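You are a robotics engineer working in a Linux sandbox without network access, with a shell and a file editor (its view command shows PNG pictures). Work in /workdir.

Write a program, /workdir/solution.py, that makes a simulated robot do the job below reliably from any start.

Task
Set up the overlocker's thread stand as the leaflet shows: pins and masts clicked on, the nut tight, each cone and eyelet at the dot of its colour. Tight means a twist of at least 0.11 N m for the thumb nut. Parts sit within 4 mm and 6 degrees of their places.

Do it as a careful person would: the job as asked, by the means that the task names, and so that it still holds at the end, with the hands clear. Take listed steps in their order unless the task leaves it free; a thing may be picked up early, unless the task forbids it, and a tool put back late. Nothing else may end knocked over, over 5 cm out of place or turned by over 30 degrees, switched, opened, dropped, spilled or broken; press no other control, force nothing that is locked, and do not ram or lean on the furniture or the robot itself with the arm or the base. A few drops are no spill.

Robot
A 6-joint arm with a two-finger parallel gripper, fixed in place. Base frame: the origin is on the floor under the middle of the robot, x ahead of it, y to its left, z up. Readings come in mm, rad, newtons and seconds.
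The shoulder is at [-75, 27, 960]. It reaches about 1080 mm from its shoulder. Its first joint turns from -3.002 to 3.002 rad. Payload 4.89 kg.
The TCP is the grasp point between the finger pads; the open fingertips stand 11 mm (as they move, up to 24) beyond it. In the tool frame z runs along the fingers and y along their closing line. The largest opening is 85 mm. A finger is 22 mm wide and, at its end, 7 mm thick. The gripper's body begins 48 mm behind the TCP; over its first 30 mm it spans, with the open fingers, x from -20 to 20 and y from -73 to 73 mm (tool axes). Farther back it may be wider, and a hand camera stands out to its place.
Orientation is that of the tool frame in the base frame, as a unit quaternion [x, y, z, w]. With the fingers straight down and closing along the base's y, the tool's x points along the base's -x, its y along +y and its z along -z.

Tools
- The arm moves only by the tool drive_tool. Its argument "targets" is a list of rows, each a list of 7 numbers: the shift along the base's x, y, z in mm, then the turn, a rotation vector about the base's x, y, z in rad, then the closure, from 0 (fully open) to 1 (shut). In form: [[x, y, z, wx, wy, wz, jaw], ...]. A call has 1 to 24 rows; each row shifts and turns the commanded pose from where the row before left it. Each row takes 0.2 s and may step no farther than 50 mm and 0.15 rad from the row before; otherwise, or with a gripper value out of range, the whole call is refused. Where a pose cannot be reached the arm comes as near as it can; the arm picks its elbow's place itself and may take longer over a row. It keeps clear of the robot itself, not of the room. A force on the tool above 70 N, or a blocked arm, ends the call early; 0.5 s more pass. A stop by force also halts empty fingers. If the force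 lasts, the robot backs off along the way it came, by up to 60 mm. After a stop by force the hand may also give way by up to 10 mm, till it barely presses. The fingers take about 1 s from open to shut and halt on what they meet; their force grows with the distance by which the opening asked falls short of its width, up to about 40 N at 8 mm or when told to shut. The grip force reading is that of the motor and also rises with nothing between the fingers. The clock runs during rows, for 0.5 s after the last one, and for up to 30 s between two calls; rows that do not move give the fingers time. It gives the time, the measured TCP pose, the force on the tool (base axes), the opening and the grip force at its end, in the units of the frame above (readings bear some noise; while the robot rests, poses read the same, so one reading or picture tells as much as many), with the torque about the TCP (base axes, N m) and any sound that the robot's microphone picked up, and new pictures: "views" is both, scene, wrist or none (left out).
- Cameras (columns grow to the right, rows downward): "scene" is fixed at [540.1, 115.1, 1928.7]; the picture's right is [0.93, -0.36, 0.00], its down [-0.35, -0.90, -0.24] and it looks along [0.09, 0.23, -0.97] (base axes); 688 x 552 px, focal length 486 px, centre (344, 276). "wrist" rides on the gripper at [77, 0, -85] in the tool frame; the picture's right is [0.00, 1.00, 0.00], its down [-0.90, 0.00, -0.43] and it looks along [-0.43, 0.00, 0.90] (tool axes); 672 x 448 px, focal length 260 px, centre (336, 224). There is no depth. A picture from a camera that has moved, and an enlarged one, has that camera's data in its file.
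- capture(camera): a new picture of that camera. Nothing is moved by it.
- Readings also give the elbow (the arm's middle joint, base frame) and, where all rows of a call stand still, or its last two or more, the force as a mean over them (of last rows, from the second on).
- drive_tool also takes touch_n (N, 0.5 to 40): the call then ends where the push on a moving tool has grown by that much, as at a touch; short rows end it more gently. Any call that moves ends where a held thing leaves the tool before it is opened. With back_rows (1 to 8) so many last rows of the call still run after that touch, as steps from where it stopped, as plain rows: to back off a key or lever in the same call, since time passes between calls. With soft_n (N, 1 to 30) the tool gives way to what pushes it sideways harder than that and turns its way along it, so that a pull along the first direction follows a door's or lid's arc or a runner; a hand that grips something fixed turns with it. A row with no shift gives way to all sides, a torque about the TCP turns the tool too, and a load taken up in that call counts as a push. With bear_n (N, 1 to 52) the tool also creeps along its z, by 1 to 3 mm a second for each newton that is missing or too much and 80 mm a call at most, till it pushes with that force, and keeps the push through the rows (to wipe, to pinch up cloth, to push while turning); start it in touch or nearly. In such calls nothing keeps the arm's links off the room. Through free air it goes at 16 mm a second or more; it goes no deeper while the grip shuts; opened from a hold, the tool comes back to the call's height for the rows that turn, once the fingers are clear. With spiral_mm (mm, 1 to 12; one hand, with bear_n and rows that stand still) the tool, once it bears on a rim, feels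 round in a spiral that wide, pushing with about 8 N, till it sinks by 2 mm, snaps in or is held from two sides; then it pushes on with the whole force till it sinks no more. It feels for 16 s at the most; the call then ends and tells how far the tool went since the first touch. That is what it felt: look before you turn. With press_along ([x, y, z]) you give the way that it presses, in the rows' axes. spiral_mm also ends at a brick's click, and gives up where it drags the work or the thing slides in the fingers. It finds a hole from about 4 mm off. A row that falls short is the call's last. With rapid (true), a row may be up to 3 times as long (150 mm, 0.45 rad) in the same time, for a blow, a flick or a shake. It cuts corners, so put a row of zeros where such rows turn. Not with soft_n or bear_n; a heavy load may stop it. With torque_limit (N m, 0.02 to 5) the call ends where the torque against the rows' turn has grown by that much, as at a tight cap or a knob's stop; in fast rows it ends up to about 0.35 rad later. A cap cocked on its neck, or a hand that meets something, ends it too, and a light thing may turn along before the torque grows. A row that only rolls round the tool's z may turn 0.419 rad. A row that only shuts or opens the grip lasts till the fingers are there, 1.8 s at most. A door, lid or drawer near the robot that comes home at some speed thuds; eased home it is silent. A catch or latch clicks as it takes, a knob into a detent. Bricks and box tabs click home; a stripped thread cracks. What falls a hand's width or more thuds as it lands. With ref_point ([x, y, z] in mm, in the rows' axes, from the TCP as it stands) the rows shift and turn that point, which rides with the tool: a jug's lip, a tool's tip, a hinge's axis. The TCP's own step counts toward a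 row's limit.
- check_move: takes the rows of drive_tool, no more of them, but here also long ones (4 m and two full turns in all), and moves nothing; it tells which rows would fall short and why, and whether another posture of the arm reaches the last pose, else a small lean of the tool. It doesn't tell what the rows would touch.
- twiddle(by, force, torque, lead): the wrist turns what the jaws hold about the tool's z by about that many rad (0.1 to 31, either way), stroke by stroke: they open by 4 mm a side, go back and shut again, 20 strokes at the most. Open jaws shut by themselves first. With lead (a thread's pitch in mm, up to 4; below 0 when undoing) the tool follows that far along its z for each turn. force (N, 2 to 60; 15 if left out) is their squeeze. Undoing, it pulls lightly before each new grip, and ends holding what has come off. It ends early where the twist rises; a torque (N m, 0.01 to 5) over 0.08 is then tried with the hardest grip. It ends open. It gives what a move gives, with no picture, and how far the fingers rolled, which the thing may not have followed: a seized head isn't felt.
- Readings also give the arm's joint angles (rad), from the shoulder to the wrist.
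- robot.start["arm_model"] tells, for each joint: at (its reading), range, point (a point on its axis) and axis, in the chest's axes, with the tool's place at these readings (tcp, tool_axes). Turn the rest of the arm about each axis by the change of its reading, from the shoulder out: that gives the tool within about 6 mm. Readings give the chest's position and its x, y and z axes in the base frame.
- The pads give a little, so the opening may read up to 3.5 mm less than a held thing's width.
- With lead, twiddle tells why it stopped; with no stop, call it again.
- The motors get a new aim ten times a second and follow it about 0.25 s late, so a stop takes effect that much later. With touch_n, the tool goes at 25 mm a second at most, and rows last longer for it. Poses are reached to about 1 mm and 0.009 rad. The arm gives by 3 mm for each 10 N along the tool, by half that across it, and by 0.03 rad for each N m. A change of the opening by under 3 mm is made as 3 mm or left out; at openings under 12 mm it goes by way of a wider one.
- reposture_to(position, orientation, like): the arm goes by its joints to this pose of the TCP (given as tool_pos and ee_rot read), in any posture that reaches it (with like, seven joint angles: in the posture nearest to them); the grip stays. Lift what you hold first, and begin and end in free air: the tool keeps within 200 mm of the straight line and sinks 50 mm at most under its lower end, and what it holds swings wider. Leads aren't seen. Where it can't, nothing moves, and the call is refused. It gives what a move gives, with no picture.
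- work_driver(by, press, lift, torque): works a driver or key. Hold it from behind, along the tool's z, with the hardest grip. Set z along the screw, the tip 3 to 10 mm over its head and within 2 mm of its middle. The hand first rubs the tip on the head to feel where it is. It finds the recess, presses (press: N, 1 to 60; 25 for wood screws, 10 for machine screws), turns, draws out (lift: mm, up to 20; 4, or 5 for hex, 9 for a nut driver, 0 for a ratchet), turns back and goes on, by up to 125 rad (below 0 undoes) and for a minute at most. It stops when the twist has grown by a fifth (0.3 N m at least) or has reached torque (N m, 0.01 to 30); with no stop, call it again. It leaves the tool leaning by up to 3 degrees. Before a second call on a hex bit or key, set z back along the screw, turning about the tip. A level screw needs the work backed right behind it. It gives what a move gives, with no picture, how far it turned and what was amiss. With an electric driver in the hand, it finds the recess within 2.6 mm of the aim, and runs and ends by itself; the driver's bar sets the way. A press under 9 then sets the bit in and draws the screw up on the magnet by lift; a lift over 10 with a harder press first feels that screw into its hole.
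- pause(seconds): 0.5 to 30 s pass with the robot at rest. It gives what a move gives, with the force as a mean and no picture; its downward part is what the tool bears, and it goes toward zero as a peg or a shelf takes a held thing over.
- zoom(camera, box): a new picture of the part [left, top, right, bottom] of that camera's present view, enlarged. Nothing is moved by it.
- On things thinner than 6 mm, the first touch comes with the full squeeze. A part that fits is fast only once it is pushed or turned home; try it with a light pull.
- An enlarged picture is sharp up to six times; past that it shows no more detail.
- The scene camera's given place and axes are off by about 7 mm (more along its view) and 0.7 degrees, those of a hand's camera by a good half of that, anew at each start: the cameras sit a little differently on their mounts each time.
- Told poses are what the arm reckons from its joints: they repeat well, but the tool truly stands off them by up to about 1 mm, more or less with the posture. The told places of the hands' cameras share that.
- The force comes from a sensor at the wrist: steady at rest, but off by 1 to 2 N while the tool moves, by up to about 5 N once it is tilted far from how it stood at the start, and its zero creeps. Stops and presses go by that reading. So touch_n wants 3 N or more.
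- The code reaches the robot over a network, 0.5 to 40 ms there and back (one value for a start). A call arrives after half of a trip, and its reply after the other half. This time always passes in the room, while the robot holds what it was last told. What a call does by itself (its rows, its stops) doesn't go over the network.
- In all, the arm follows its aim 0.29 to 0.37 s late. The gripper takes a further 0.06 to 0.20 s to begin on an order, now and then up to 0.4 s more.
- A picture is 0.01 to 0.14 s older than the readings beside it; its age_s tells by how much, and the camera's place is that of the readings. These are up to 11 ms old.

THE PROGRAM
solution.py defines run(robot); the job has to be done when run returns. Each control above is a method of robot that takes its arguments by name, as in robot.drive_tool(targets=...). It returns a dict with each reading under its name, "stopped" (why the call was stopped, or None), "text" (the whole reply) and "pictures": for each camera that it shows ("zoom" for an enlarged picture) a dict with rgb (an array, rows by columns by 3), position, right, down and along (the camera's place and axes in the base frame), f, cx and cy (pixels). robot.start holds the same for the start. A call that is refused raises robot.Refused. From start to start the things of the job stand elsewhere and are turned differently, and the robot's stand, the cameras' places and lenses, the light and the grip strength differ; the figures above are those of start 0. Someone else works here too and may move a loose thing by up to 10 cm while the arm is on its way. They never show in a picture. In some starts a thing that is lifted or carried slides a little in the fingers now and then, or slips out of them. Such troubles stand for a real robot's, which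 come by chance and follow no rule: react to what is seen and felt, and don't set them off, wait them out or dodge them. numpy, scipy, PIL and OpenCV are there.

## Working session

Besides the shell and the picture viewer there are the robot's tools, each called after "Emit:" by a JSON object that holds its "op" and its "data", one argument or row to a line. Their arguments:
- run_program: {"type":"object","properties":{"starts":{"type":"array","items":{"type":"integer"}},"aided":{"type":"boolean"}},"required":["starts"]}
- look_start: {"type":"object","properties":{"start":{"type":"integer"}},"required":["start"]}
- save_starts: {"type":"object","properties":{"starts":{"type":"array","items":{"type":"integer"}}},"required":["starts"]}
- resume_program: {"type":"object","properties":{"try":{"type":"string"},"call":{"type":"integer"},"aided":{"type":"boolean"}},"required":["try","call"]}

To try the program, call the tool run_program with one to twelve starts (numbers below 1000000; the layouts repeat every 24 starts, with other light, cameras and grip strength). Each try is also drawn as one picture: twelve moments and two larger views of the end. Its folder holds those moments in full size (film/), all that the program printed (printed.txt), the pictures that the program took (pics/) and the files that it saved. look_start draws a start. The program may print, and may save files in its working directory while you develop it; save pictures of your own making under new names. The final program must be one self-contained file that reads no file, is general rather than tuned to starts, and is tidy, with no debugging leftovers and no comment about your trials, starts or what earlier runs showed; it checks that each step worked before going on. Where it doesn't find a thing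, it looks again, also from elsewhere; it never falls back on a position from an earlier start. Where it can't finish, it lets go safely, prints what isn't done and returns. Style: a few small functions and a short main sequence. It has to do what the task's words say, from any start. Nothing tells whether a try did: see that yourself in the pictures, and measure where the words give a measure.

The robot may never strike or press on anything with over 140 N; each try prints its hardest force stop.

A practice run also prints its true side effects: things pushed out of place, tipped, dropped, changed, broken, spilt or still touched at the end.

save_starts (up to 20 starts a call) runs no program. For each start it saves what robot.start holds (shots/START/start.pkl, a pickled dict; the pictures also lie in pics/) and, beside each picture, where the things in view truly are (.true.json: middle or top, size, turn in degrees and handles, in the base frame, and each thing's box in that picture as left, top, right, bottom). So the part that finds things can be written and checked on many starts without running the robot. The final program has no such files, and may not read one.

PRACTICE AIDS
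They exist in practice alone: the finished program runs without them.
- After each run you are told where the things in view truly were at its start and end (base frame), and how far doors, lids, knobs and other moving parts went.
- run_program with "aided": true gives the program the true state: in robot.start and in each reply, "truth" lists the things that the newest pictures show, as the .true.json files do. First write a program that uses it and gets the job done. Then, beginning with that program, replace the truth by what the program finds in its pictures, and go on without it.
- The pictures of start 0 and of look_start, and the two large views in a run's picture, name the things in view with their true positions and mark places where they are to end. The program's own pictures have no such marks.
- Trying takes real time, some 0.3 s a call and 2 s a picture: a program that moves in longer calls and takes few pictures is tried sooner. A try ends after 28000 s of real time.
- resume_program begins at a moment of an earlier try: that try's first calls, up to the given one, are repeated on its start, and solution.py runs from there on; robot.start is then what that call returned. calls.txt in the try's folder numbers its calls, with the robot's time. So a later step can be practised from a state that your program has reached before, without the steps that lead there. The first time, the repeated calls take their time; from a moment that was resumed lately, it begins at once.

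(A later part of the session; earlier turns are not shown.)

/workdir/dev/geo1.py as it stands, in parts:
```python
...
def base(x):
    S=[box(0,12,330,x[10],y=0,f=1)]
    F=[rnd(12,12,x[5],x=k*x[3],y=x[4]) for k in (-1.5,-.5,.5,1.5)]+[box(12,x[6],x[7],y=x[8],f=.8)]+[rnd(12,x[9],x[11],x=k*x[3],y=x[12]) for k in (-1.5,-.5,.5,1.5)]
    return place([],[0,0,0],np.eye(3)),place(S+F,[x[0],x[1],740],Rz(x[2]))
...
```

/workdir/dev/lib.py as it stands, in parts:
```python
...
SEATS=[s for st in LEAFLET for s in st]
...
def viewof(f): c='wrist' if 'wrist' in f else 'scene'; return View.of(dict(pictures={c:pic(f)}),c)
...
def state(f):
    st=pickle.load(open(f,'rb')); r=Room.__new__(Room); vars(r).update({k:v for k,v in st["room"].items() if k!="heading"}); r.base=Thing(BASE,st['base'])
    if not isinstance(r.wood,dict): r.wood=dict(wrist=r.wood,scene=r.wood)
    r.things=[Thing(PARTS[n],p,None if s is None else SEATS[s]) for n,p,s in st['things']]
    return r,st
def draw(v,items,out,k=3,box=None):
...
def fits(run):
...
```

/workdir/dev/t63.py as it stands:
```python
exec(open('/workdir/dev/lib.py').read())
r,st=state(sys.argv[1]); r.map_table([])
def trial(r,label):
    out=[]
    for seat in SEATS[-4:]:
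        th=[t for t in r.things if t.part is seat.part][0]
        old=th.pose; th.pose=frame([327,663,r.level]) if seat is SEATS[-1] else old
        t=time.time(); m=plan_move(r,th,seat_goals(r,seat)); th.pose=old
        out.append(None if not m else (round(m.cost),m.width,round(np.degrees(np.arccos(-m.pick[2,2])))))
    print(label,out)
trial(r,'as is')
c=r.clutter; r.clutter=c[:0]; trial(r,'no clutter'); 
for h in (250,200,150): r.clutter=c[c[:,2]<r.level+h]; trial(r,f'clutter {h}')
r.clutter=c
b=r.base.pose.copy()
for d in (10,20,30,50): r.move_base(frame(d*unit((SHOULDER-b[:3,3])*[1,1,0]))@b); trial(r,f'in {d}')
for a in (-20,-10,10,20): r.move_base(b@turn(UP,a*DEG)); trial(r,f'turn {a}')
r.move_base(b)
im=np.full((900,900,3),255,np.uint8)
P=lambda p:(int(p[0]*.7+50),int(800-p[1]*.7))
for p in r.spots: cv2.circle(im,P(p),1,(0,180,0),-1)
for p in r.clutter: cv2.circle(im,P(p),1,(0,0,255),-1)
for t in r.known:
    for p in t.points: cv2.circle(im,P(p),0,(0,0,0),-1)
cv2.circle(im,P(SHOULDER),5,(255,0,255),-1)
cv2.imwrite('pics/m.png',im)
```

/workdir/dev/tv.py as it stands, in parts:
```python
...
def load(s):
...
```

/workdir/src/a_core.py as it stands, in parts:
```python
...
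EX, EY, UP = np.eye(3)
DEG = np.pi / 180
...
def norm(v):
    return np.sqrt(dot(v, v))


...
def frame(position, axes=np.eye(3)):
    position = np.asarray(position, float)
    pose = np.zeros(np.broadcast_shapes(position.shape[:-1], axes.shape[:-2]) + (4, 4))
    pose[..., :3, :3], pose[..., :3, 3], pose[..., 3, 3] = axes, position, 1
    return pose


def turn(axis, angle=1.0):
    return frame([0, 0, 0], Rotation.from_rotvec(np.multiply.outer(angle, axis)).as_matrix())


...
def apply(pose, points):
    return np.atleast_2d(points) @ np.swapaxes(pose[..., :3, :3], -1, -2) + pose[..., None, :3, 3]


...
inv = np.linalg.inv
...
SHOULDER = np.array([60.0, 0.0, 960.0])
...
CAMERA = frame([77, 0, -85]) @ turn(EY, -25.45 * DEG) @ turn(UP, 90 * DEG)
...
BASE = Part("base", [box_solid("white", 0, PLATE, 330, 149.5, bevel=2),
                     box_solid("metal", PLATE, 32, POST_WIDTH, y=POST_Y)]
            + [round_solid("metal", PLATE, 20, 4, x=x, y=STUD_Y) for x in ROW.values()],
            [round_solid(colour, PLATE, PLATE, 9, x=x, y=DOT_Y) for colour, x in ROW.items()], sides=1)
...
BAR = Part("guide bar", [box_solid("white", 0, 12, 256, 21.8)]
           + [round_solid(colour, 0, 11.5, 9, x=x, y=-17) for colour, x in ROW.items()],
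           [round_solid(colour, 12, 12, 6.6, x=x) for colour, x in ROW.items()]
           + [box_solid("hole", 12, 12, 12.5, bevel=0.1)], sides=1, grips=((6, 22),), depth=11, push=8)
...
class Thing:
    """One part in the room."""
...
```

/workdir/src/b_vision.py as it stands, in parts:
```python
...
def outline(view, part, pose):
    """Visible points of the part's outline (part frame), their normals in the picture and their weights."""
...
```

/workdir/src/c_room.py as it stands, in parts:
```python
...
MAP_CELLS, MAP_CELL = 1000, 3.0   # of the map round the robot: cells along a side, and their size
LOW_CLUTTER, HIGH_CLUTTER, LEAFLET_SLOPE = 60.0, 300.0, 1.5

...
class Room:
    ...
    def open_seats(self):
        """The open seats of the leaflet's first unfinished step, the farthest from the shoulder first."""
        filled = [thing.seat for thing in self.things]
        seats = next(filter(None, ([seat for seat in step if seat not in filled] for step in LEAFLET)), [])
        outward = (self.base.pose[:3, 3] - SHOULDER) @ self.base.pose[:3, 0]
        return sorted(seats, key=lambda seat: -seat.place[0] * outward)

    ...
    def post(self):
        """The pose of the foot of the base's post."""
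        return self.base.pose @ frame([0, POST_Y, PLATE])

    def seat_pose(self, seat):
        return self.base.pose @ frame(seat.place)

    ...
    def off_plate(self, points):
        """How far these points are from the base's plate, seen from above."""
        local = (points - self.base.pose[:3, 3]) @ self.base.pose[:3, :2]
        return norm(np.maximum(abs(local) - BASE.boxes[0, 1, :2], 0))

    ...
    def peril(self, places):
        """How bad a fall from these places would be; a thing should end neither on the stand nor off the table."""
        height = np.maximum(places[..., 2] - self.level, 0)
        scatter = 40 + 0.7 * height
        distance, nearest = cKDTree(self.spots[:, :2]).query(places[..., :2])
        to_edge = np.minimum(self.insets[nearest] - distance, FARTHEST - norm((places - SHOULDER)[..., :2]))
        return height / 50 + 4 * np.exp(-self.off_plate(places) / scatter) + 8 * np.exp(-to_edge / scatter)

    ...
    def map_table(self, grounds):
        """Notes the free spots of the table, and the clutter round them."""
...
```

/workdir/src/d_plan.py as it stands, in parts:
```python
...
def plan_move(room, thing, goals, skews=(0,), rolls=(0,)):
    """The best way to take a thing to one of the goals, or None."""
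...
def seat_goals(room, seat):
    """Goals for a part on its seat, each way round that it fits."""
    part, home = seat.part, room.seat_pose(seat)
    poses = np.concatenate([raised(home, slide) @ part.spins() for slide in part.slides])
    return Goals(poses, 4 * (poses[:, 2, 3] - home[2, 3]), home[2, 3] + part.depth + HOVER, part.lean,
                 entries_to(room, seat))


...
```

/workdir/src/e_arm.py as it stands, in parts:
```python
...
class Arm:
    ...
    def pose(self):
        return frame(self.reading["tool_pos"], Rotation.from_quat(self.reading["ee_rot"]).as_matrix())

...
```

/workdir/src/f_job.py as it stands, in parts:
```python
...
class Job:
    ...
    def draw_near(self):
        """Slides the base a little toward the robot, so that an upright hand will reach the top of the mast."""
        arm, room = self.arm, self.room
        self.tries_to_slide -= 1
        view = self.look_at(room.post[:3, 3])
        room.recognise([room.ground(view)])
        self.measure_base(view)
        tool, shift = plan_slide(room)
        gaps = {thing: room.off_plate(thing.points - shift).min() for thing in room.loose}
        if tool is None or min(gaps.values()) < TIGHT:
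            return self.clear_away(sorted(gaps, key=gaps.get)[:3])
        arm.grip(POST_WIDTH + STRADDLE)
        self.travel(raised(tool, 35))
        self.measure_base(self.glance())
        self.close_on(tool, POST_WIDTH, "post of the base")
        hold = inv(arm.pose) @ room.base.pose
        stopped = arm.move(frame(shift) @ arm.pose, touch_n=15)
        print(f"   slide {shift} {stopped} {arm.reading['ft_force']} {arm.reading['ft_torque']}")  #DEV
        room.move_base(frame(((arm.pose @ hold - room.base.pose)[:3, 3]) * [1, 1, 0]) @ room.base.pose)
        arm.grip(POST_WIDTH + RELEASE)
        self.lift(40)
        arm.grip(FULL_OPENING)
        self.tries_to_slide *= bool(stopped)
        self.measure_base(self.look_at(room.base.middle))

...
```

```bash
cd /workdir && sed -i 's/LEAFLET_SLOPE = 60.0, 300.0, 1.5/LEAFLET_SLOPE = 80.0, 300.0, 1.5/' src/c_room.py && python3 dev/t63.py runs/035_start63/state508.pkl | head -1; cat > dev/lay.py <<'E'
exec(open('/workdir/dev/lib.py').read())
num=lambda f:int(''.join(c for c in os.path.basename(f) if c.isdigit()))
best={}
for run in sorted(glob.glob('runs/0[23]*_start*')):
    s=int(run.split('start')[1]); fs=sorted(glob.glob(run+'/state*.pkl'),key=num)
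    if len(fs)>2 and num(fs[0])==0:
        try: r,_=state(fs[1])
        except Exception: continue
        if not r.lost and r.base.pose is not None: best[s%24]=fs[1]
out={}
for L in sorted(best):
    r,_=state(best[L]); sp=r.spots[:,:2]
    ang=min(np.arange(-180,180,.5),key=lambda a:(lambda d:(-(d<d.min()+12).sum()))(sp@[np.cos(a*DEG),np.sin(a*DEG)]) if (sp.mean(0)-SHOULDER[:2])@[np.cos(a*DEG),np.sin(a*DEG)]>500 else 0)
    n=np.array([np.cos(ang*DEG),np.sin(ang*DEG)]); l=np.array([-n[1],n[0]])
    front=(sp@n).min()-75; right=(sp@l).min()-75; left=(sp@l).max()+75
    T=lambda p:np.array([p[:2]@n-front,p[:2]@l-right])
    b=r.base.pose; yaw=(np.degrees(np.arctan2(b[1,0],b[0,0]))-ang+180)%360-180
    print(L,best[L][5:16],'ang',ang,'w',round(left-right),'shoulder',T(SHOULDER).round(),'base',T(b[:3,3]).round(),'yaw',round(yaw),'post r',norm((r.post[:3,3]-SHOULDER)[:2]).round(),'bare' if hasattr(r,'bare') else '')
    out[L]=(best[L],ang,front,right)
pickle.dump(out,open('dev/lay.pkl','wb'))
E
python3 dev/lay.py
```

```text
as is [(12, 48, 20), (12, 48, 20), (16, 48, 20), (72, 53, 45)]
0 026_start0/ ang 44.5 w 1282 shoulder [-479.  713.] base [256. 736.] yaw -179 post r 736.0 
1 027_start25 ang 44.5 w 1282 shoulder [-521.  770.] base [312. 661.] yaw 71 post r 790.0 
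2 028_start50 ang 44.5 w 1296 shoulder [-469.  676.] base [313. 714.] yaw -178 post r 784.0 
3 027_start27 ang 46.0 w 1313 shoulder [-511.  745.] base [340. 710.] yaw 1 post r 850.0 
4 028_start52 ang 44.5 w 1282 shoulder [-470.  706.] base [326. 661.] yaw -104 post r 847.0 
5 026_start5/ ang 44.5 w 1282 shoulder [-521.  616.] base [261. 630.] yaw -90 post r 834.0 
6 028_start54 ang 44.0 w 1285 shoulder [-481.  812.] base [305. 683.] yaw 78 post r 745.0 
7 028_start55 ang -45.5 w 1297 shoulder [-372.  552.] base [272. 641.] yaw -87 post r 702.0 
8 028_start56 ang -45.5 w 1312 shoulder [-358.  563.] base [282. 632.] yaw -92 post r 694.0 
9 027_start33 ang 44.5 w 1296 shoulder [-466.  722.] base [388. 705.] yaw -175 post r 861.0 
10 028_start58 ang 44.5 w 1297 shoulder [-413.  618.] base [274. 701.] yaw -11 post r 709.0 
11 028_start59 ang 44.5 w 1297 shoulder [-419.  823.] base [239. 636.] yaw -87 post r 732.0 
12 034_start36 ang 44.5 w 1282 shoulder [-415.  711.] base [252. 634.] yaw -90 post r 722.0 bare
13 035_start37 ang 49.0 w 1328 shoulder [-432.  792.] base [330. 749.] yaw -177 post r 769.0 bare
14 035_start38 ang 44.5 w 1282 shoulder [-416.  815.] base [334. 615.] yaw -78 post r 822.0 bare
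15 035_start63 ang 46.0 w 1285 shoulder [-468.  731.] base [416. 681.] yaw 7 post r 877.0 bare
16 035_start40 ang 44.0 w 1300 shoulder [-471.  765.] base [302. 657.] yaw -89 post r 831.0 bare
17 035_start65 ang 44.5 w 1297 shoulder [-474.  666.] base [349. 581.] yaw -87 post r 877.0 bare
18 035_start42 ang 44.5 w 1282 shoulder [-519.  666.] base [291. 622.] yaw 86 post r 759.0 bare
19 035_start43 ang -45.5 w 1295 shoulder [-366.  453.] base [162. 610.] yaw 88 post r 504.0 bare
20 034_start20 ang 44.5 w 1297 shoulder [-473.  622.] base [288. 701.] yaw -180 post r 762.0 bare
21 034_start21 ang 44.5 w 1324 shoulder [-459.  622.] base [283. 718.] yaw 0 post r 756.0 bare
22 034_start22 ang 44.5 w 1297 shoulder [-415.  667.] base [260. 633.] yaw -91 post r 726.0 bare
23 034_start23 ang 44.5 w 1281 shoulder [-475.  710.] base [290. 564.] yaw 88 post r 728.0 bare
```

```bash
cd /workdir && cat build.py && cat > dev/far.py <<'E'
NUT_REACH, MOST_SLIDE = 795.0, 100.0
E
python3 build.py dev stop 3 sb 3 extra dev/far.py
```

```text
"""build.py final | dev [stop N] [resume TRY CALL] [extra FILE]"""
import sys, glob, base64, zlib, re
a = sys.argv[1:]
s = ''.join(open(f).read() for f in sorted(glob.glob('/workdir/src/*.py')))
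if a[0] == 'final':
    s = ''.join(l for l in s.splitlines(True) if '#DEV' not in l).replace('RESTORE(job) or ', '')
else:
    stop = a[a.index('stop') + 1] if 'stop' in a else None
    state, c0 = '', 0
    if 'resume' in a:
        t, c0 = a[a.index('resume') + 1:][:2]
        state = base64.b64encode(zlib.compress(open(f'/workdir/runs/{t}/state{c0}.pkl', 'rb').read())).decode()
    s += f"\nMAX_SETBACKS = {a[a.index(chr(115)+chr(98)) + 1] if chr(115)+chr(98) in a else 3}"
    s += f'\nSTOP_AFTER = {stop}\nCALL0 = {c0}\nSTATE = "{state}"\n' + open('/workdir/dev/hooks.py').read()
    if 'extra' in a: s += open(a[a.index('extra') + 1]).read()
open('/workdir/solution.py', 'w').write(s)
compile(s, 'solution.py', 'exec'); print(len(s.splitlines()), 'lines')
2245 lines
```

Emit:
{"op": "run_program", "data": {
  "starts": [15]
}}

```text
start 15: the program ran to its end; ended at 151 s after 61 calls; force stops 0; side effects: none; picture: runs/036_start15/film.png
truly, at the start (base frame, mm): thread stand base middle [710.0, 600.0, 756.0], turned 53.0 degrees; cone holder middle [802.0, 438.0, 756.0], turned -8.0 degrees; thread cone middle [340.0, 833.0, 795.0], turned -52.0 degrees; cone holder middle [765.0, 83.0, 756.0], turned 46.0 degrees; thread cone middle [469.0, 597.0, 795.0], turned -158.0 degrees; cone holder middle [793.0, 313.0, 756.0], turned 122.0 degrees; thread cone middle [595.0, 712.0, 795.0], turned -149.0 degrees; cone holder middle [823.0, -42.0, 756.0], turned 171.0 degrees; thread cone middle [422.0, 764.0, 795.0], turned -124.0 degrees; thread guide bar middle [652.0, 253.0, 746.0], turned -19.0 degrees; long mast middle [986.0, 216.0, 752.0], turned -121.0 degrees; mast extension middle [871.0, 120.0, 796.0], turned -33.0 degrees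; spool pin middle [197.0, 669.0, 748.0], turned 120.0 degrees; spool pin middle [331.0, 687.0, 748.0], turned -84.0 degrees; spool pin middle [417.0, 437.0, 748.0], turned 110.0 degrees; spool pin middle [506.0, 373.0, 749.0], turned -100.0 degrees
truly, at the end (base frame, mm): thread stand base middle [677.0, 579.0, 756.0], turned 56.0 degrees; cone holder middle [802.0, 438.0, 756.0], turned -8.0 degrees; thread cone middle [340.0, 833.0, 795.0], turned -52.0 degrees; cone holder middle [765.0, 83.0, 756.0], turned 46.0 degrees; thread cone middle [469.0, 597.0, 795.0], turned -158.0 degrees; cone holder middle [793.0, 313.0, 756.0], turned 122.0 degrees; thread cone middle [595.0, 712.0, 795.0], turned -149.0 degrees; cone holder middle [823.0, -42.0, 756.0], turned 171.0 degrees; thread cone middle [422.0, 764.0, 795.0], turned -124.0 degrees; thread guide bar middle [652.0, 253.0, 746.0], turned -19.0 degrees; long mast middle [986.0, 216.0, 752.0], turned -121.0 degrees; mast extension middle [871.0, 120.0, 796.0], turned -33.0 degrees; spool pin middle [197.0, 669.0, 748.0], turned 120.0 degrees; spool pin middle [331.0, 687.0, 748.0], turned -84.0 degrees; spool pin middle [506.0, 373.0, 749.0], turned -100.0 degrees; thumb nut middle [964.0, 78.0, 748.0], turned -141.0 degrees
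@call 0 clock 0.0 real 0 cpu 0
   base in [0.73 0.73]
   base in [0.66]
   camera [-4.18  0.75 -0.32] [ 0.56 -0.79  0.01] base [711.45 599.14 741.12] [0.24 0.2  0.19 0.13 0.1  0.08 0.07 0.05]
   base in [0.77]
   look round [656.06 458.52 740.  ] call 33
   base in []
   found blue cone 0.86 [424.17 766.55 795.87] 0 
   found green cone 0.86 [469.81 597.99 795.87] 0 
   found red cone 0.84 [596.94 712.22 795.87] 0 
   found yellow cone 0.79 [341.17 835.22 795.87] 0 
   found guide bar 0.73 [654.09 259.8  747.12] 0 
   found cone holder 0.90 [820.99 -42.61 756.97] 0 
   found cone holder 0.89 [792.76 311.03 756.97] 0 
   found cone holder 0.89 [764.43  83.06 756.97] 0 
   found cone holder 0.88 [803.1  436.76 756.97] 0 
   found mast extension 0.83 [868.75 118.82 797.12] 0 
   found long mast 0.80 [984.58 213.93 753.19] 96 
   found thumb nut 0.89 [961.93  75.87 748.92] 0 
   found spool pin 0.86 [418.22 437.1  749.74] 98 
   found spool pin 0.84 [506.93 373.55 749.74] 98 
   found spool pin 0.76 [332.93 689.12 749.74] 98 
   found spool pin 0.73 [199.36 670.51 749.74] 98 
@call 33 clock 70.0 real 116 cpu 62
   base 0.96 [-0.33 -0.27  0.06]
   base 0.98 [-0.74  0.28 -0.12]
   slide [-77.47 -56.05   0.  ] stopped in row 1: the force on the tool changed by as much as was asked; the commanded pose now lies on the row's line, as far along as the tool got [-6.8, -7.2, 2.4] [-0.11, 0.26, 0.42]
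   base 0.98 [1.1  1.35 2.18]
@call 47 clock 128.4 real 157 cpu 65
   base 0.98 [ 0.06  0.19 -0.09]
   base 0.98 [-0.1  -0.15 -0.13]
   slide [-54.93 -40.4    0.  ] stopped in row 1: the force on the tool changed by as much as was asked; the commanded pose now lies on the row's line, as far along as the tool got [-7.0, -6.0, 3.1] [-0.07, 0.13, 0.37]
   base 0.98 [0.48 0.66 0.99]
@call 61 clock 151.3 real 179 cpu 68
end calls 61 real 179 cpu 68 mem 528
```

```bash
cd /workdir && sed -i 's/arm.pose, touch_n=15)/arm.pose, touch_n=28)/' src/f_job.py && python3 build.py dev stop 3 sb 3 extra dev/far.py
```

```text
2245 lines
```

Emit:
{"op": "run_program", "data": {
  "starts": [15]
}}

```text
start 15: the program ran to its end; ended at 214 s after 80 calls; force stops 0; side effects: none; picture: runs/037_start15/film.png
truly, at the start (base frame, mm): thread stand base middle [710.0, 600.0, 756.0], turned 53.0 degrees; cone holder middle [802.0, 438.0, 756.0], turned -8.0 degrees; thread cone middle [340.0, 833.0, 795.0], turned -52.0 degrees; cone holder middle [765.0, 83.0, 756.0], turned 46.0 degrees; thread cone middle [469.0, 597.0, 795.0], turned -158.0 degrees; cone holder middle [793.0, 313.0, 756.0], turned 122.0 degrees; thread cone middle [595.0, 712.0, 795.0], turned -149.0 degrees; cone holder middle [823.0, -42.0, 756.0], turned 171.0 degrees; thread cone middle [422.0, 764.0, 795.0], turned -124.0 degrees; thread guide bar middle [652.0, 253.0, 746.0], turned -19.0 degrees; long mast middle [986.0, 216.0, 752.0], turned -121.0 degrees; mast extension middle [871.0, 120.0, 796.0], turned -33.0 degrees; spool pin middle [197.0, 669.0, 748.0], turned 120.0 degrees; spool pin middle [331.0, 687.0, 748.0], turned -84.0 degrees; spool pin middle [417.0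, 437.0, 748.0], turned 110.0 degrees; spool pin middle [506.0, 373.0, 749.0], turned -100.0 degrees
truly, at the end (base frame, mm): thread stand base middle [642.0, 554.0, 756.0], turned 59.0 degrees; cone holder middle [802.0, 438.0, 756.0], turned -8.0 degrees; thread cone middle [340.0, 833.0, 795.0], turned -52.0 degrees; cone holder middle [765.0, 83.0, 756.0], turned 46.0 degrees; thread cone middle [469.0, 597.0, 795.0], turned -158.0 degrees; cone holder middle [793.0, 313.0, 756.0], turned 122.0 degrees; thread cone middle [595.0, 712.0, 795.0], turned -149.0 degrees; cone holder middle [823.0, -42.0, 756.0], turned 171.0 degrees; thread cone middle [422.0, 764.0, 795.0], turned -124.0 degrees; thread guide bar middle [652.0, 253.0, 746.0], turned -19.0 degrees; long mast middle [986.0, 216.0, 752.0], turned -121.0 degrees; mast extension middle [871.0, 120.0, 796.0], turned -33.0 degrees; spool pin middle [201.0, 705.0, 773.0], turned -105.0 degrees; spool pin middle [331.0, 687.0, 748.0], turned -84.0 degrees; spool pin middle [417.0, 437.0, 748.0], turned 110.0 degrees; spool pin middle [506.0, 373.0, 749.0], turned -100.0 degrees
@call 0 clock 0.0 real 0 cpu 0
   base in [0.73 0.72]
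   base in [0.66]
   camera [-4.16  0.82 -0.31] [ 0.57 -0.81  0.11] base [711.47 599.23 741.13] [0.33 0.21 0.17 0.11 0.09 0.09 0.07 0.04]
   base in [0.77]
   look round [657.9  458.03 740.  ] call 33
   base in []
   found blue cone 0.87 [424.05 766.56 795.88] 0 
   found green cone 0.86 [469.76 599.5  795.88] 0 
   found red cone 0.84 [596.89 713.73 795.88] 0 
   found yellow cone 0.79 [342.62 835.08 795.88] 0 
   found guide bar 0.73 [652.63 260.02 747.13] 0 
   found cone holder 0.90 [792.75 311.03 756.98] 0 
   found cone holder 0.89 [820.91 -42.74 756.98] 0 
   found cone holder 0.89 [801.58 436.76 756.98] 0 
   found cone holder 0.89 [763.13  83.31 756.98] 0 
   found mast extension 0.82 [868.74 118.82 797.13] 0 
   found long mast 0.80 [983.09 213.93 753.2 ] 96 
   found thumb nut 0.90 [960.44  75.87 748.93] 0 
   found spool pin 0.85 [505.42 375.05 749.74] 98 
   found spool pin 0.84 [418.21 438.59 749.74] 98 
   found spool pin 0.76 [332.92 690.62 749.74] 98 
   found spool pin 0.73 [199.35 672.   749.74] 98 
@call 33 clock 71.7 real 124 cpu 63
   base 0.96 [-0.42 -0.44  0.06]
   base 0.98 [-0.3   0.1  -0.11]
   slide [-77.46 -56.05   0.  ] None [8.1, 7.1, 0.1] [0.15, -0.18, 0.31]
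   base 0.15 [-1.88 -3.22  3.68]
Setback: the base is not where it was.
   last: taken
   look round [637.05 544.94 757.13] call 59
   base in [0.71]
@call 65 clock 163.0 real 206 cpu 75
   examine spool pin 0.85 [197.85 669.   749.74] moved [-1.5 -3.   0. ] 
   plan spool pin cost 279 w 8 askew 0.0 up 1 seat False lean 49->50 q [ 1.46  0.88  1.64  2.67  2.41 -1.77] -> [1.24 0.86 1.96 3.68 1.72 0.13]
   confirm spool pin 0.90 [ 0.15 -0.43] 
   grip 7.8 slip [-0.24  0.12  0.81] [0.26 0.34 0.19] force [-1.6, 0.6, -1.3]
   route 9 nodes of 57 least 21 lows [29 31 16 25 24]
   down [ 0.21  0.36 -0.08]
@call 80 clock 214.4 real 262 cpu 89
end calls 80 real 262 cpu 89 mem 521
```

```bash
cd /workdir; grep -l "base is not where" runs/*/printed.txt | tr '\n' ' '; cat > dev/reach.py <<'E'
exec(open('/workdir/dev/lib.py').read())
import copy
cv2.setNumThreads(1)
r0,_=state('runs/035_start63/state508.pkl'); r0.map_table([])
_,ang0,front,right=pickle.load(open('dev/lay.pkl','rb'))[15]; ang0=44.5
n=np.array([np.cos(ang0*DEG),np.sin(ang0*DEG)]); l=np.array([-n[1],n[0]]); front=(r0.spots[:,:2]@n).min()-75; right=(r0.spots[:,:2]@l).min()-75
TO_TABLE=frame([-front,-right,0])@turn(UP,-ang0*DEG)
def make(rng):
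    while 1:
        ang=rng.choice([45,45,45,-45]); sh=(rng.uniform(-525,-410),rng.uniform(600,830)) if ang>0 else (rng.uniform(-400,-350),rng.uniform(450,620))
        W=frame([*SHOULDER[:2],0])@turn(UP,ang*DEG)@frame([-sh[0],-sh[1],0])
        r=copy.copy(r0); r.clutter=apply(W@TO_TABLE,r0.clutter); r.spots=apply(W@TO_TABLE,r0.spots); r.centre=r.spots.mean(0)
        b=(rng.uniform(160,430),rng.uniform(550,760)); yaw=rng.integers(4)*90+rng.uniform(-22,22)
        r.base=Thing(BASE,W@frame([*b,r.level])@turn(UP,yaw*DEG)); r.things=[Thing(s.part) for s in SEATS]
        if r.off_plate(r.clutter).min()>25 and apply(inv(W),r.base.points)[:,0].min()>30: return r,dict(ang=ang,sh=np.round(sh),b=np.round(b),yaw=round(yaw))
def costs(r):
    out=[]
    for t in r.things: t.pose=t.seat=None
    while r.open_seats:
        seat=r.open_seats[0]; t=next(t for t in r.lost if t.part is seat.part)
        first=not any(o.seat and o.part is seat.part for o in r.things)
        if first or seat.covered:
            sp=r.spots[r.off_plate(r.spots)>(260 if seat.part is BAR else 190)]; sp=sp[np.argmin(abs(norm((sp-SHOULDER)[:,:2])-620)+r.peril(sp+50*UP)*5)]
            t.pose=frame(sp*[1,1,0]+r.level*UP)@turn(UP,np.arctan2(*(r.base.pose[1::-1,0])))
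            m=plan_move(r,t,seat_goals(r,seat)); out.append(round(m.cost) if m else 999)
        t.seat,t.pose=seat,r.seat_pose(seat)
    return out
if __name__=='__main__':
  for k in range(int(sys.argv[1]),int(sys.argv[2])):
    r,d=make(np.random.default_rng(k)); t0=time.time()
    far=max(norm((r.seat_pose(s)[:3,3]-SHOULDER)[:2]) for s in SEATS[:4]); post=norm((r.post[:3,3]-SHOULDER)[:2])
    print(k,d['ang'],d['sh'],d['b'],d['yaw'],'post',round(post),'far',round(far),costs(r),round(time.time()-t0),flush=True)
E
export OMP_NUM_THREADS=1 OPENBLAS_NUM_THREADS=1; (timeout 540 python3 dev/reach.py 0 100 > dev/r1.txt 2>&1 &) ; timeout 540 python3 dev/reach.py 100 200 > dev/r2.txt 2>&1; sleep 5; cat dev/r1.txt dev/r2.txt | wc -l; cat dev/r1.txt dev/r2.txt | grep -E "999|Error|[ \[]1[0-9][0-9][],]" | sed 's/\. */ /g' | sort -k11 | cut -c1-140
```

```text
runs/035_start42/printed.txt runs/035_start65/printed.txt runs/037_start15/printed.txt 54
0 45 [-441 725 ] [412 721 ] 158 post 836 far 968 [7, 9, 6, 0, 33, 7, 181, 16, 16, 16] 23
103 45 [-499 642 ] [392 730 ] 73 post 849 far 959 [6, 6, 7, 1, 35, 7, 999, 999, 153, 32] 34
120 45 [-518 658 ] [337 671 ] 273 post 906 far 854 [0, 0, 7, 3, 999, 999, 10, 15, 15, 15] 18
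```

```bash
cd /workdir; pgrep -af reach.py; cat dev/r1.txt dev/r2.txt | sed 's/\. */ /g' | cut -c1-130; grep -B6 -A6 "base is not where" runs/035_start42/printed.txt | cut -c1-180
```

```text
0 45 [-441 725 ] [412 721 ] 158 post 836 far 968 [7, 9, 6, 0, 33, 7, 181, 16, 16, 16] 23
1 45 [-478 726 ] [167 708 ] 272 post 697 far 650 [0, 0, 7, 1, 35, 7, 10, 15, 15, 15] 18
2 -45 [-385 588 ] [185 676 ] 100 post 526 far 604 [0, 0, 7, 1, 34, 7, 13, 17, 17, 18] 23
3 45 [-507 769 ] [191 632 ] 91 post 661 far 756 [0, 0, 7, 1, 35, 7, 13, 17, 17, 17] 22
4 45 [-466 825 ] [182 678 ] 265 post 715 far 677 [0, 0, 7, 1, 35, 7, 10, 15, 15, 15] 18
5 45 [-432 719 ] [237 561 ] 265 post 738 far 701 [0, 0, 7, 1, 35, 7, 10, 15, 15, 15] 18
6 45 [-486 685 ] [261 757 ] 186 post 752 far 867 [0, 0, 7, 1, 33, 7, 11, 16, 16, 16] 18
7 -45 [-355 582 ] [221 613 ] 196 post 591 far 689 [0, 0, 7, 1, 34, 7, 11, 15, 15, 15] 19
8 45 [-411 673 ] [373 733 ] 85 post 736 far 826 [0, 0, 7, 1, 34, 7, 17, 26, 32, 18] 30
9 -45 [-354 455 ] [278 652 ] 251 post 704 far 728 [0, 0, 7, 1, 35, 7, 10, 15, 15, 15] 17
10 -45 [-390 591 ] [200 658 ] 254 post 641 far 637 [0, 0, 7, 1, 35, 7, 10, 15, 15, 15] 18
11 45 [-493 632 ] [373 691 ] 181 post 867 far 986 [11, 12, 7, 1, 33, 12, 57, 16, 16, 16] 19
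12 45 [-416 644 ] [208 623 ] 78 post 575 far 668 [0, 1, 7, 1, 34, 7, 16, 18, 20, 20] 23
13 -45 [-357 588 ] [231 566 ] 290 post 636 far 630 [0, 0, 7, 1, 35, 7, 11, 15, 15, 15] 17
14 45 [-443 707 ] [315 707 ] 251 post 806 far 792 [0, 0, 7, 1, 34, 7, 10, 15, 15, 15] 18
15 -45 [-383 528 ] [424 714 ] 195 post 831 far 944 [3, 3, 7, 1, 33, 7, 18, 16, 16, 16] 17
16 45 [-475 622 ] [254 681 ] 159 post 711 far 844 [0, 0, 6, 0, 32, 7, 12, 16, 16, 16] 20
17 45 [-506 728 ] [259 595 ] 265 post 828 far 783 [0, 0, 7, 1, 35, 7, 10, 15, 15, 15] 17
18 -45 [-364 498 ] [182 754 ] 93 post 557 far 668 [0, 0, 7, 1, 35, 7, 13, 17, 17, 18] 22
19 45 [-419 663 ] [176 615 ] 100 post 547 far 647 [0, 0, 7, 1, 35, 7, 12, 17, 17, 17] 21
20 -45 [-377 471 ] [301 636 ] 71 post 655 far 777 [0, 0, 7, 1, 35, 7, 12, 17, 17, 17] 21
21 45 [-455 763 ] [184 682 ] 291 post 690 far 697 [0, 0, 7, 1, 35, 7, 11, 15, 15, 15] 17
22 45 [-429 612 ] [310 678 ] 250 post 788 far 787 [0, 0, 7, 1, 35, 7, 10, 15, 15, 15] 17
23 45 [-500 765 ] [287 637 ] -7 post 797 far 915 [1, 1, 6, 0, 32, 7, 16, 16, 16, 16] 18
24 45 [-478 732 ] [297 668 ] 93 post 727 far 814 [0, 0, 6, 0, 35, 7, 13, 20, 22, 17] 25
25 45 [-525 650 ] [259 550 ] -14 post 798 far 906 [1, 1, 6, 0, 32, 7, 12, 16, 16, 16] 17
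100 -45 [-370 499 ] [172 754 ] 274 post 647 far 639 [0, 0, 7, 1, 35, 7, 10, 15, 15, 15] 19
101 45 [-484 781 ] [320 612 ] 289 post 865 far 876 [0, 0, 7, 1, 34, 10, 11, 15, 15, 15] 17
102 45 [-458 789 ] [240 694 ] -2 post 701 far 822 [0, 0, 6, 0, 32, 7, 12, 16, 16, 16] 20
103 45 [-499 642 ] [392 730 ] 73 post 849 far 959 [6, 6, 7, 1, 35, 7, 999, 999, 153, 32] 34
104 45 [-445 650 ] [194 629 ] 281 post 689 far 664 [0, 0, 7, 1, 35, 7, 10, 15, 15, 15] 18
105 45 [-463 741 ] [237 667 ] 280 post 753 far 733 [0, 0, 6, 0, 35, 7, 10, 15, 15, 15] 18
106 45 [-520 628 ] [285 753 ] 254 post 862 far 860 [0, 0, 7, 1, 35, 7, 10, 15, 15, 15] 17
107 45 [-475 642 ] [197 688 ] 256 post 722 far 707 [0, 0, 7, 1, 35, 7, 10, 15, 15, 15] 18
108 45 [-452 627 ] [255 600 ] 251 post 757 far 737 [0, 0, 7, 1, 34, 7, 10, 15, 15, 15] 18
109 45 [-428 773 ] [250 676 ] 167 post 682 far 802 [0, 0, 7, 1, 33, 7, 11, 16, 16, 16] 19
110 45 [-466 764 ] [296 600 ] 287 post 824 far 831 [0, 0, 7, 1, 34, 7, 11, 15, 15, 15] 17
111 45 [-506 716 ] [338 711 ] -17 post 859 far 953 [6, 6, 6, 0, 33, 7, 16, 16, 16, 16] 17
112 -45 [-360 617 ] [298 590 ] 284 post 708 far 688 [0, 0, 7, 1, 35, 7, 10, 15, 15, 15] 17
113 45 [-508 633 ] [325 647 ] 22 post 816 far 947 [4, 5, 7, 1, 33, 7, 39, 16, 16, 17] 20
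114 45 [-509 700 ] [350 678 ] 186 post 867 far 974 [11, 10, 6, 0, 33, 13, 32, 16, 16, 16] 19
115 45 [-478 650 ] [277 582 ] 166 post 752 far 875 [0, 0, 7, 1, 33, 7, 11, 16, 16, 16] 19
116 45 [-462 672 ] [295 617 ] 76 post 709 far 801 [0, 0, 6, 0, 35, 7, 16, 17, 19, 18] 25
117 45 [-507 739 ] [257 658 ] 261 post 819 far 770 [0, 1, 6, 0, 35, 7, 10, 15, 16, 16] 18
118 45 [-417 664 ] [218 661 ] 250 post 683 far 673 [0, 0, 7, 1, 34, 7, 10, 15, 15, 15] 18
119 45 [-441 788 ] [199 709 ] 249 post 694 far 670 [0, 0, 7, 1, 34, 7, 10, 15, 15, 16] 18
120 45 [-518 658 ] [337 671 ] 273 post 906 far 854 [0, 0, 7, 3, 999, 999, 10, 15, 15, 15] 18
121 45 [-491 790 ] [317 675 ] 193 post 835 far 922 [1, 1, 7, 1, 33, 7, 11, 15, 15, 15] 16
122 -45 [-391 514 ] [217 723 ] 270 post 691 far 678 [0, 0, 7, 1, 35, 7, 10, 15, 15, 16] 17
123 45 [-519 651 ] [210 587 ] 194 post 749 far 839 [0, 0, 7, 1, 33, 7, 11, 15, 15, 15] 18
124 45 [-457 702 ] [254 619 ] -15 post 725 far 831 [0, 0, 7, 1, 33, 7, 12, 16, 16, 16] 19
125 45 [-468 690 ] [208 571 ] 282 post 734 far 728 [0, 0, 7, 1, 35, 7, 11, 15, 15, 15] 17
126 45 [-417 722 ] [194 714 ] 253 post 660 far 642 [0, 0, 7, 1, 34, 7, 10, 15, 15, 16] 17
127 -45 [-359 496 ] [173 743 ] 256 post 627 far 658 [0, 0, 7, 1, 35, 7, 10, 15, 15, 15] 17
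   plan cone holder cost 1 w 50 askew 0.0 up 1 seat True lean 0->0 q [0.61 0.63 1.8  2.43 1.57 0.09] -> [0.7  1.02 0.95 1.97 1.57 0.52]
   confirm cone holder 0.88 [-0.02 -0.3 ] 
   grip 50.9 slip [ 0.11 -0.08  0.53] [ 0.17 -0.19  0.27] force [0.3, 0.2, 0.4]
   route 9 nodes of 447 least 16 lows [ 35  48  63 110  93]
   hold 0.89 slide -1.1 108
   base 0.30 [-0.43 -1.19 -0.  ]
Setback: the base is not where it was.
   last: taken
   route 9 nodes of 134 least 19 lows [121  95  69  46  24]
   down [ 0.06 -0.23 -0.12]
@call 288 clock 681.5 real 1432 cpu 236
   examine cone holder 0.86 [851.08  54.52 756.71] moved [ 3.  -1.5  0. ] 
   plan cone holder cost 1 w 50 askew 0.0 up 1 seat True lean 0->0 q [-0.1   0.95  1.16  2.11  1.57 -0.1 ] -> [0.7  1.02 0.95 1.97 1.57 0.52]
   follow guide bar 0.58 bare 0.00
   confirm cone holder 0.87 [-0.18 -0.09] 
   grip 49.9 slip [ 0.2   0.18 -0.37] [-0.23  0.23  0.34] force [0.6, -0.3, 0.2]
   route 23 nodes of 1741 least 16 lows [29 35 40 46 52 26 32 38 44 50 89 92]
   hold 0.89 slide 0.4 109
   base 0.27 [-0.51 -0.91 -0.01]
Setback: the base is not where it was.
   last: taken
   look round [668.   536.67 756.86] call 320
      on seat spool pin [0.83 0.64 0.72 0.68 0.65]
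      on seat spool pin [0.79 0.74 0.52 0.64 0.69]
      on seat spool pin []
      on seat spool pin [0.73 0.64 0.49 0.67 0.72]
```

```bash
cd /workdir && cat > dev/reach2.py <<'E'
__name__='x'
exec(open('/workdir/dev/reach.py').read())
def cones(r):
    out=[]
    for t,s in zip(r.things,SEATS): t.pose,t.seat=(None,None) if s.covered else (r.seat_pose(s),s)
    for _ in range(3):
        seat=r.open_seats[0]; t=next(t for t in r.lost if t.part is seat.part)
        sp=r.spots[r.off_plate(r.spots)>190]; sp=sp[np.argmin(abs(norm((sp-SHOULDER)[:,:2])-620)+r.peril(sp+50*UP)*5)]
        t.pose=frame(sp*[1,1,0]+r.level*UP); m=plan_move(r,t,seat_goals(r,seat)); out.append(round(m.cost) if m else 999)
        t.seat,t.pose=seat,r.seat_pose(seat)
    return out
for k in range(int(sys.argv[1]),int(sys.argv[2])):
    r,d=make(np.random.default_rng(k))
    R=lambda y:round(norm((apply(r.base.pose,np.array([[-117,y,0],[117,y,0.]]))-SHOULDER)[:,:2]).max())
    if R(-130)<930 or d['yaw']>240: continue
    print(R(-130),'far',R(-13),'post',round(norm((r.post[:3,3]-SHOULDER)[:2])),'yaw',d['yaw'],'b',d['b'],'clut',round(r.off_plate(r.clutter).min()),k,cones(r),flush=True)
E
export OMP_NUM_THREADS=1 OPENBLAS_NUM_THREADS=1; (timeout 420 python3 dev/reach2.py 1000 2000 > dev/r1.txt 2>&1 &); (timeout 420 python3 dev/reach2.py 2000 3000 > dev/r2.txt 2>&1 &)
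cat > dev/t42.py <<'E'
exec(open('/workdir/dev/lib.py').read())
ims=[]
for d in fits('035_start42'):
    if d['part'] is BASE and d['out'][1]<.6 and d['call']>100:
        print(d['call'],d['out'][1],len(outline(d['view'],BASE,d['out'][0])[0]))
        v=d['view']; v.rgb=np.uint8(v.rgb*(1-.3*v.hidden[...,None]))
        draw(v,[(BASE,d['out'][0])],'pics/m.png',k=1); ims.append(cv2.imread('pics/m.png'))
cv2.imwrite('pics/m.png',np.hstack(ims[:2]))
E
python3 dev/t42.py; sed -n '/base 0.27/,$p' runs/035_start42/printed.txt | grep -E "plan|base|Setb" | head -12 | cut -c1-170
```

```text
   base 0.27 [-0.51 -0.91 -0.01]
Setback: the base is not where it was.
   plan cone holder cost 2 w 50 askew 0.0 up 1 seat True lean 5->5 q [ 0.34  1.31  0.45  1.84  1.55 -0.19] -> [0.62 0.97 1.07 2.11 1.63 0.7 ]
   base 0.57 [ 0.15 -0.9   0.24]
   base 0.98 [-0.55  0.25 -0.19]
   plan cone holder cost 0 w 50 askew 0.0 up 1 seat True lean 0->0 q [ 0.26  0.87  1.29  2.16  1.57 -0.1 ] -> [0.51 0.98 1.   1.98 1.57 0.33]
   base 0.59 [0.34 0.12 0.03]
   base 0.98 [ 0.22  0.02 -0.05]
   plan cone holder cost 1 w 50 askew 0.0 up 1 seat True lean 0->0 q [0.71 0.68 1.71 2.39 1.57 0.01] -> [0.42 1.01 0.97 1.98 1.57 0.5 ]
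   base 0.82 [-0.   -0.    0.03]
   base 0.99 [-0.11  0.45 -0.05]
   plan long mast cost 300 w 12 askew 0.0 up 1 seat False lean 36->60 q [ 0.09  1.02  1.29  2.81  1.18 -0.61] -> [-0.11  0.93  1.73  3.27  0.66  2.3 ]Traceback (most recent call last):
  File "/workdir/dev/t42.py", line 8, in <module>
    cv2.imwrite('pics/m.png',np.hstack(ims[:2]))
                             ~~~~~~~~~^^^^^^^^^
    return _nx.concatenate(arrs, 1, dtype=dtype, casting=casting)
           ~~~~~~~~~~~~~~~^^^^^^^^^^^^^^^^^^^^^^^^^^^^^^^^^^^^^^^
ValueError: need at least one array to concatenate
```

View /workdir/pics/m.png

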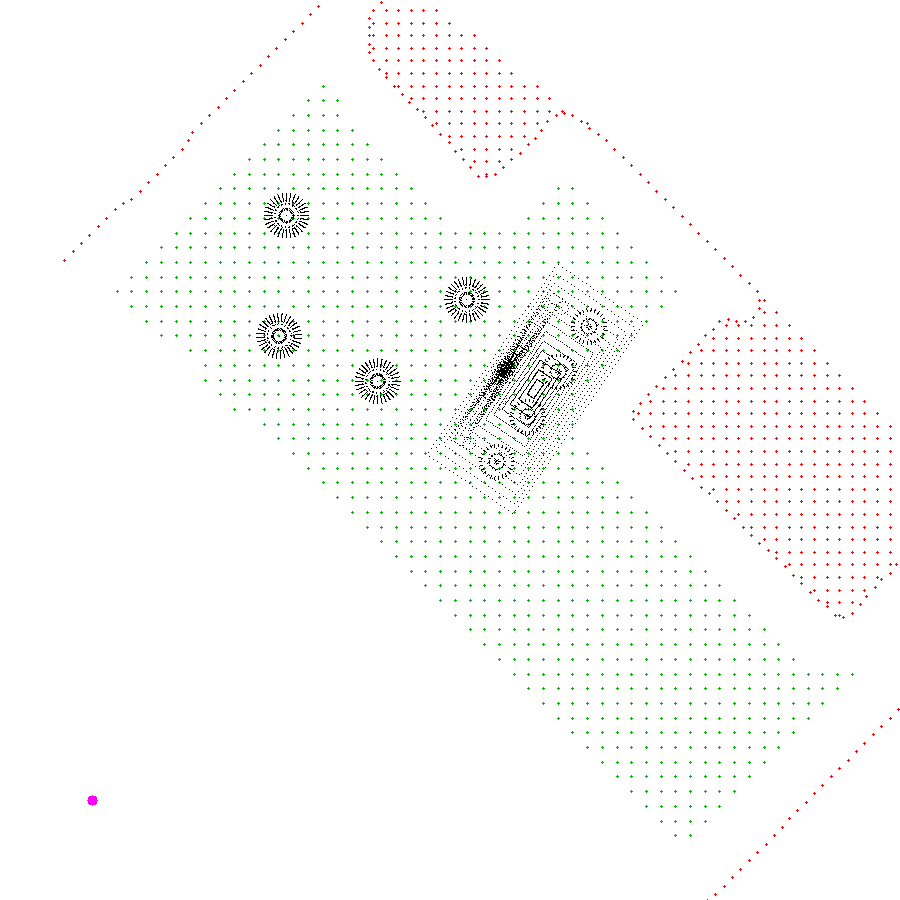

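```bash
cd /workdir && cat > dev/t42.py <<'E'
exec(open('/workdir/dev/lib.py').read())
def allfits(run):
    ps=[(f,json.load(open(f[:-4]+'.json'))) for f in sorted(glob.glob(f"runs/{run}/pics/*wrist.png"),key=lambda f:int(os.path.basename(f).split("_")[0]))]
    P=np.array([p[1]['position'] for p in ps]); A=np.array([p[1]['along'] for p in ps])
    with open(f'runs/{run}/fits.pkl','rb') as f:
        while True:
            try: d=pickle.load(f)
            except EOFError: return
            d['files']=[ps[k][0] for k in np.flatnonzero((norm(P-d['cam'][:3,3])<12)&(norm(A-d['cam'][:3,2])<.03))]
            yield d
def view_of(d,k=0):
    v=viewof(d['files'][k]); d['tool']=v.pose@inv(CAMERA); v.pose=d['cam']; v.hidden=np.frombuffer(zlib.decompress(d['hidden']),np.uint8).reshape(448,672).copy(); return v
if __name__=='__main__':
  ims=[]
  for d in allfits('035_start42'):
    if d['part']=='base' and d['out'][1]<.6 and d['call']>100:
        print(d['call'],d['out'][1],d['files']); v=view_of(d); print(len(outline(v,BASE,d['out'][0])[0]))
        v.rgb=np.uint8(v.rgb*(1-.3*v.hidden[...,None]))
        draw(v,[(BASE,d['out'][0])],'pics/m.png',k=1); ims.append(cv2.imread('pics/m.png'))
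  cv2.imwrite('pics/m.png',np.vstack([np.hstack(ims[:2]),np.hstack(ims[2:4])]))
E
python3 dev/t42.py
```

```text
276 0.2967437957794167 ['runs/035_start42/pics/308_wrist.png', 'runs/035_start42/pics/333_wrist.png']
244
301 0.2724187532831164 ['runs/035_start42/pics/308_wrist.png', 'runs/035_start42/pics/333_wrist.png']
245
350 0.5727246619869368 ['runs/035_start42/pics/384_wrist.png']
298
368 0.5863752323943108 ['runs/035_start42/pics/402_wrist.png']
342
```

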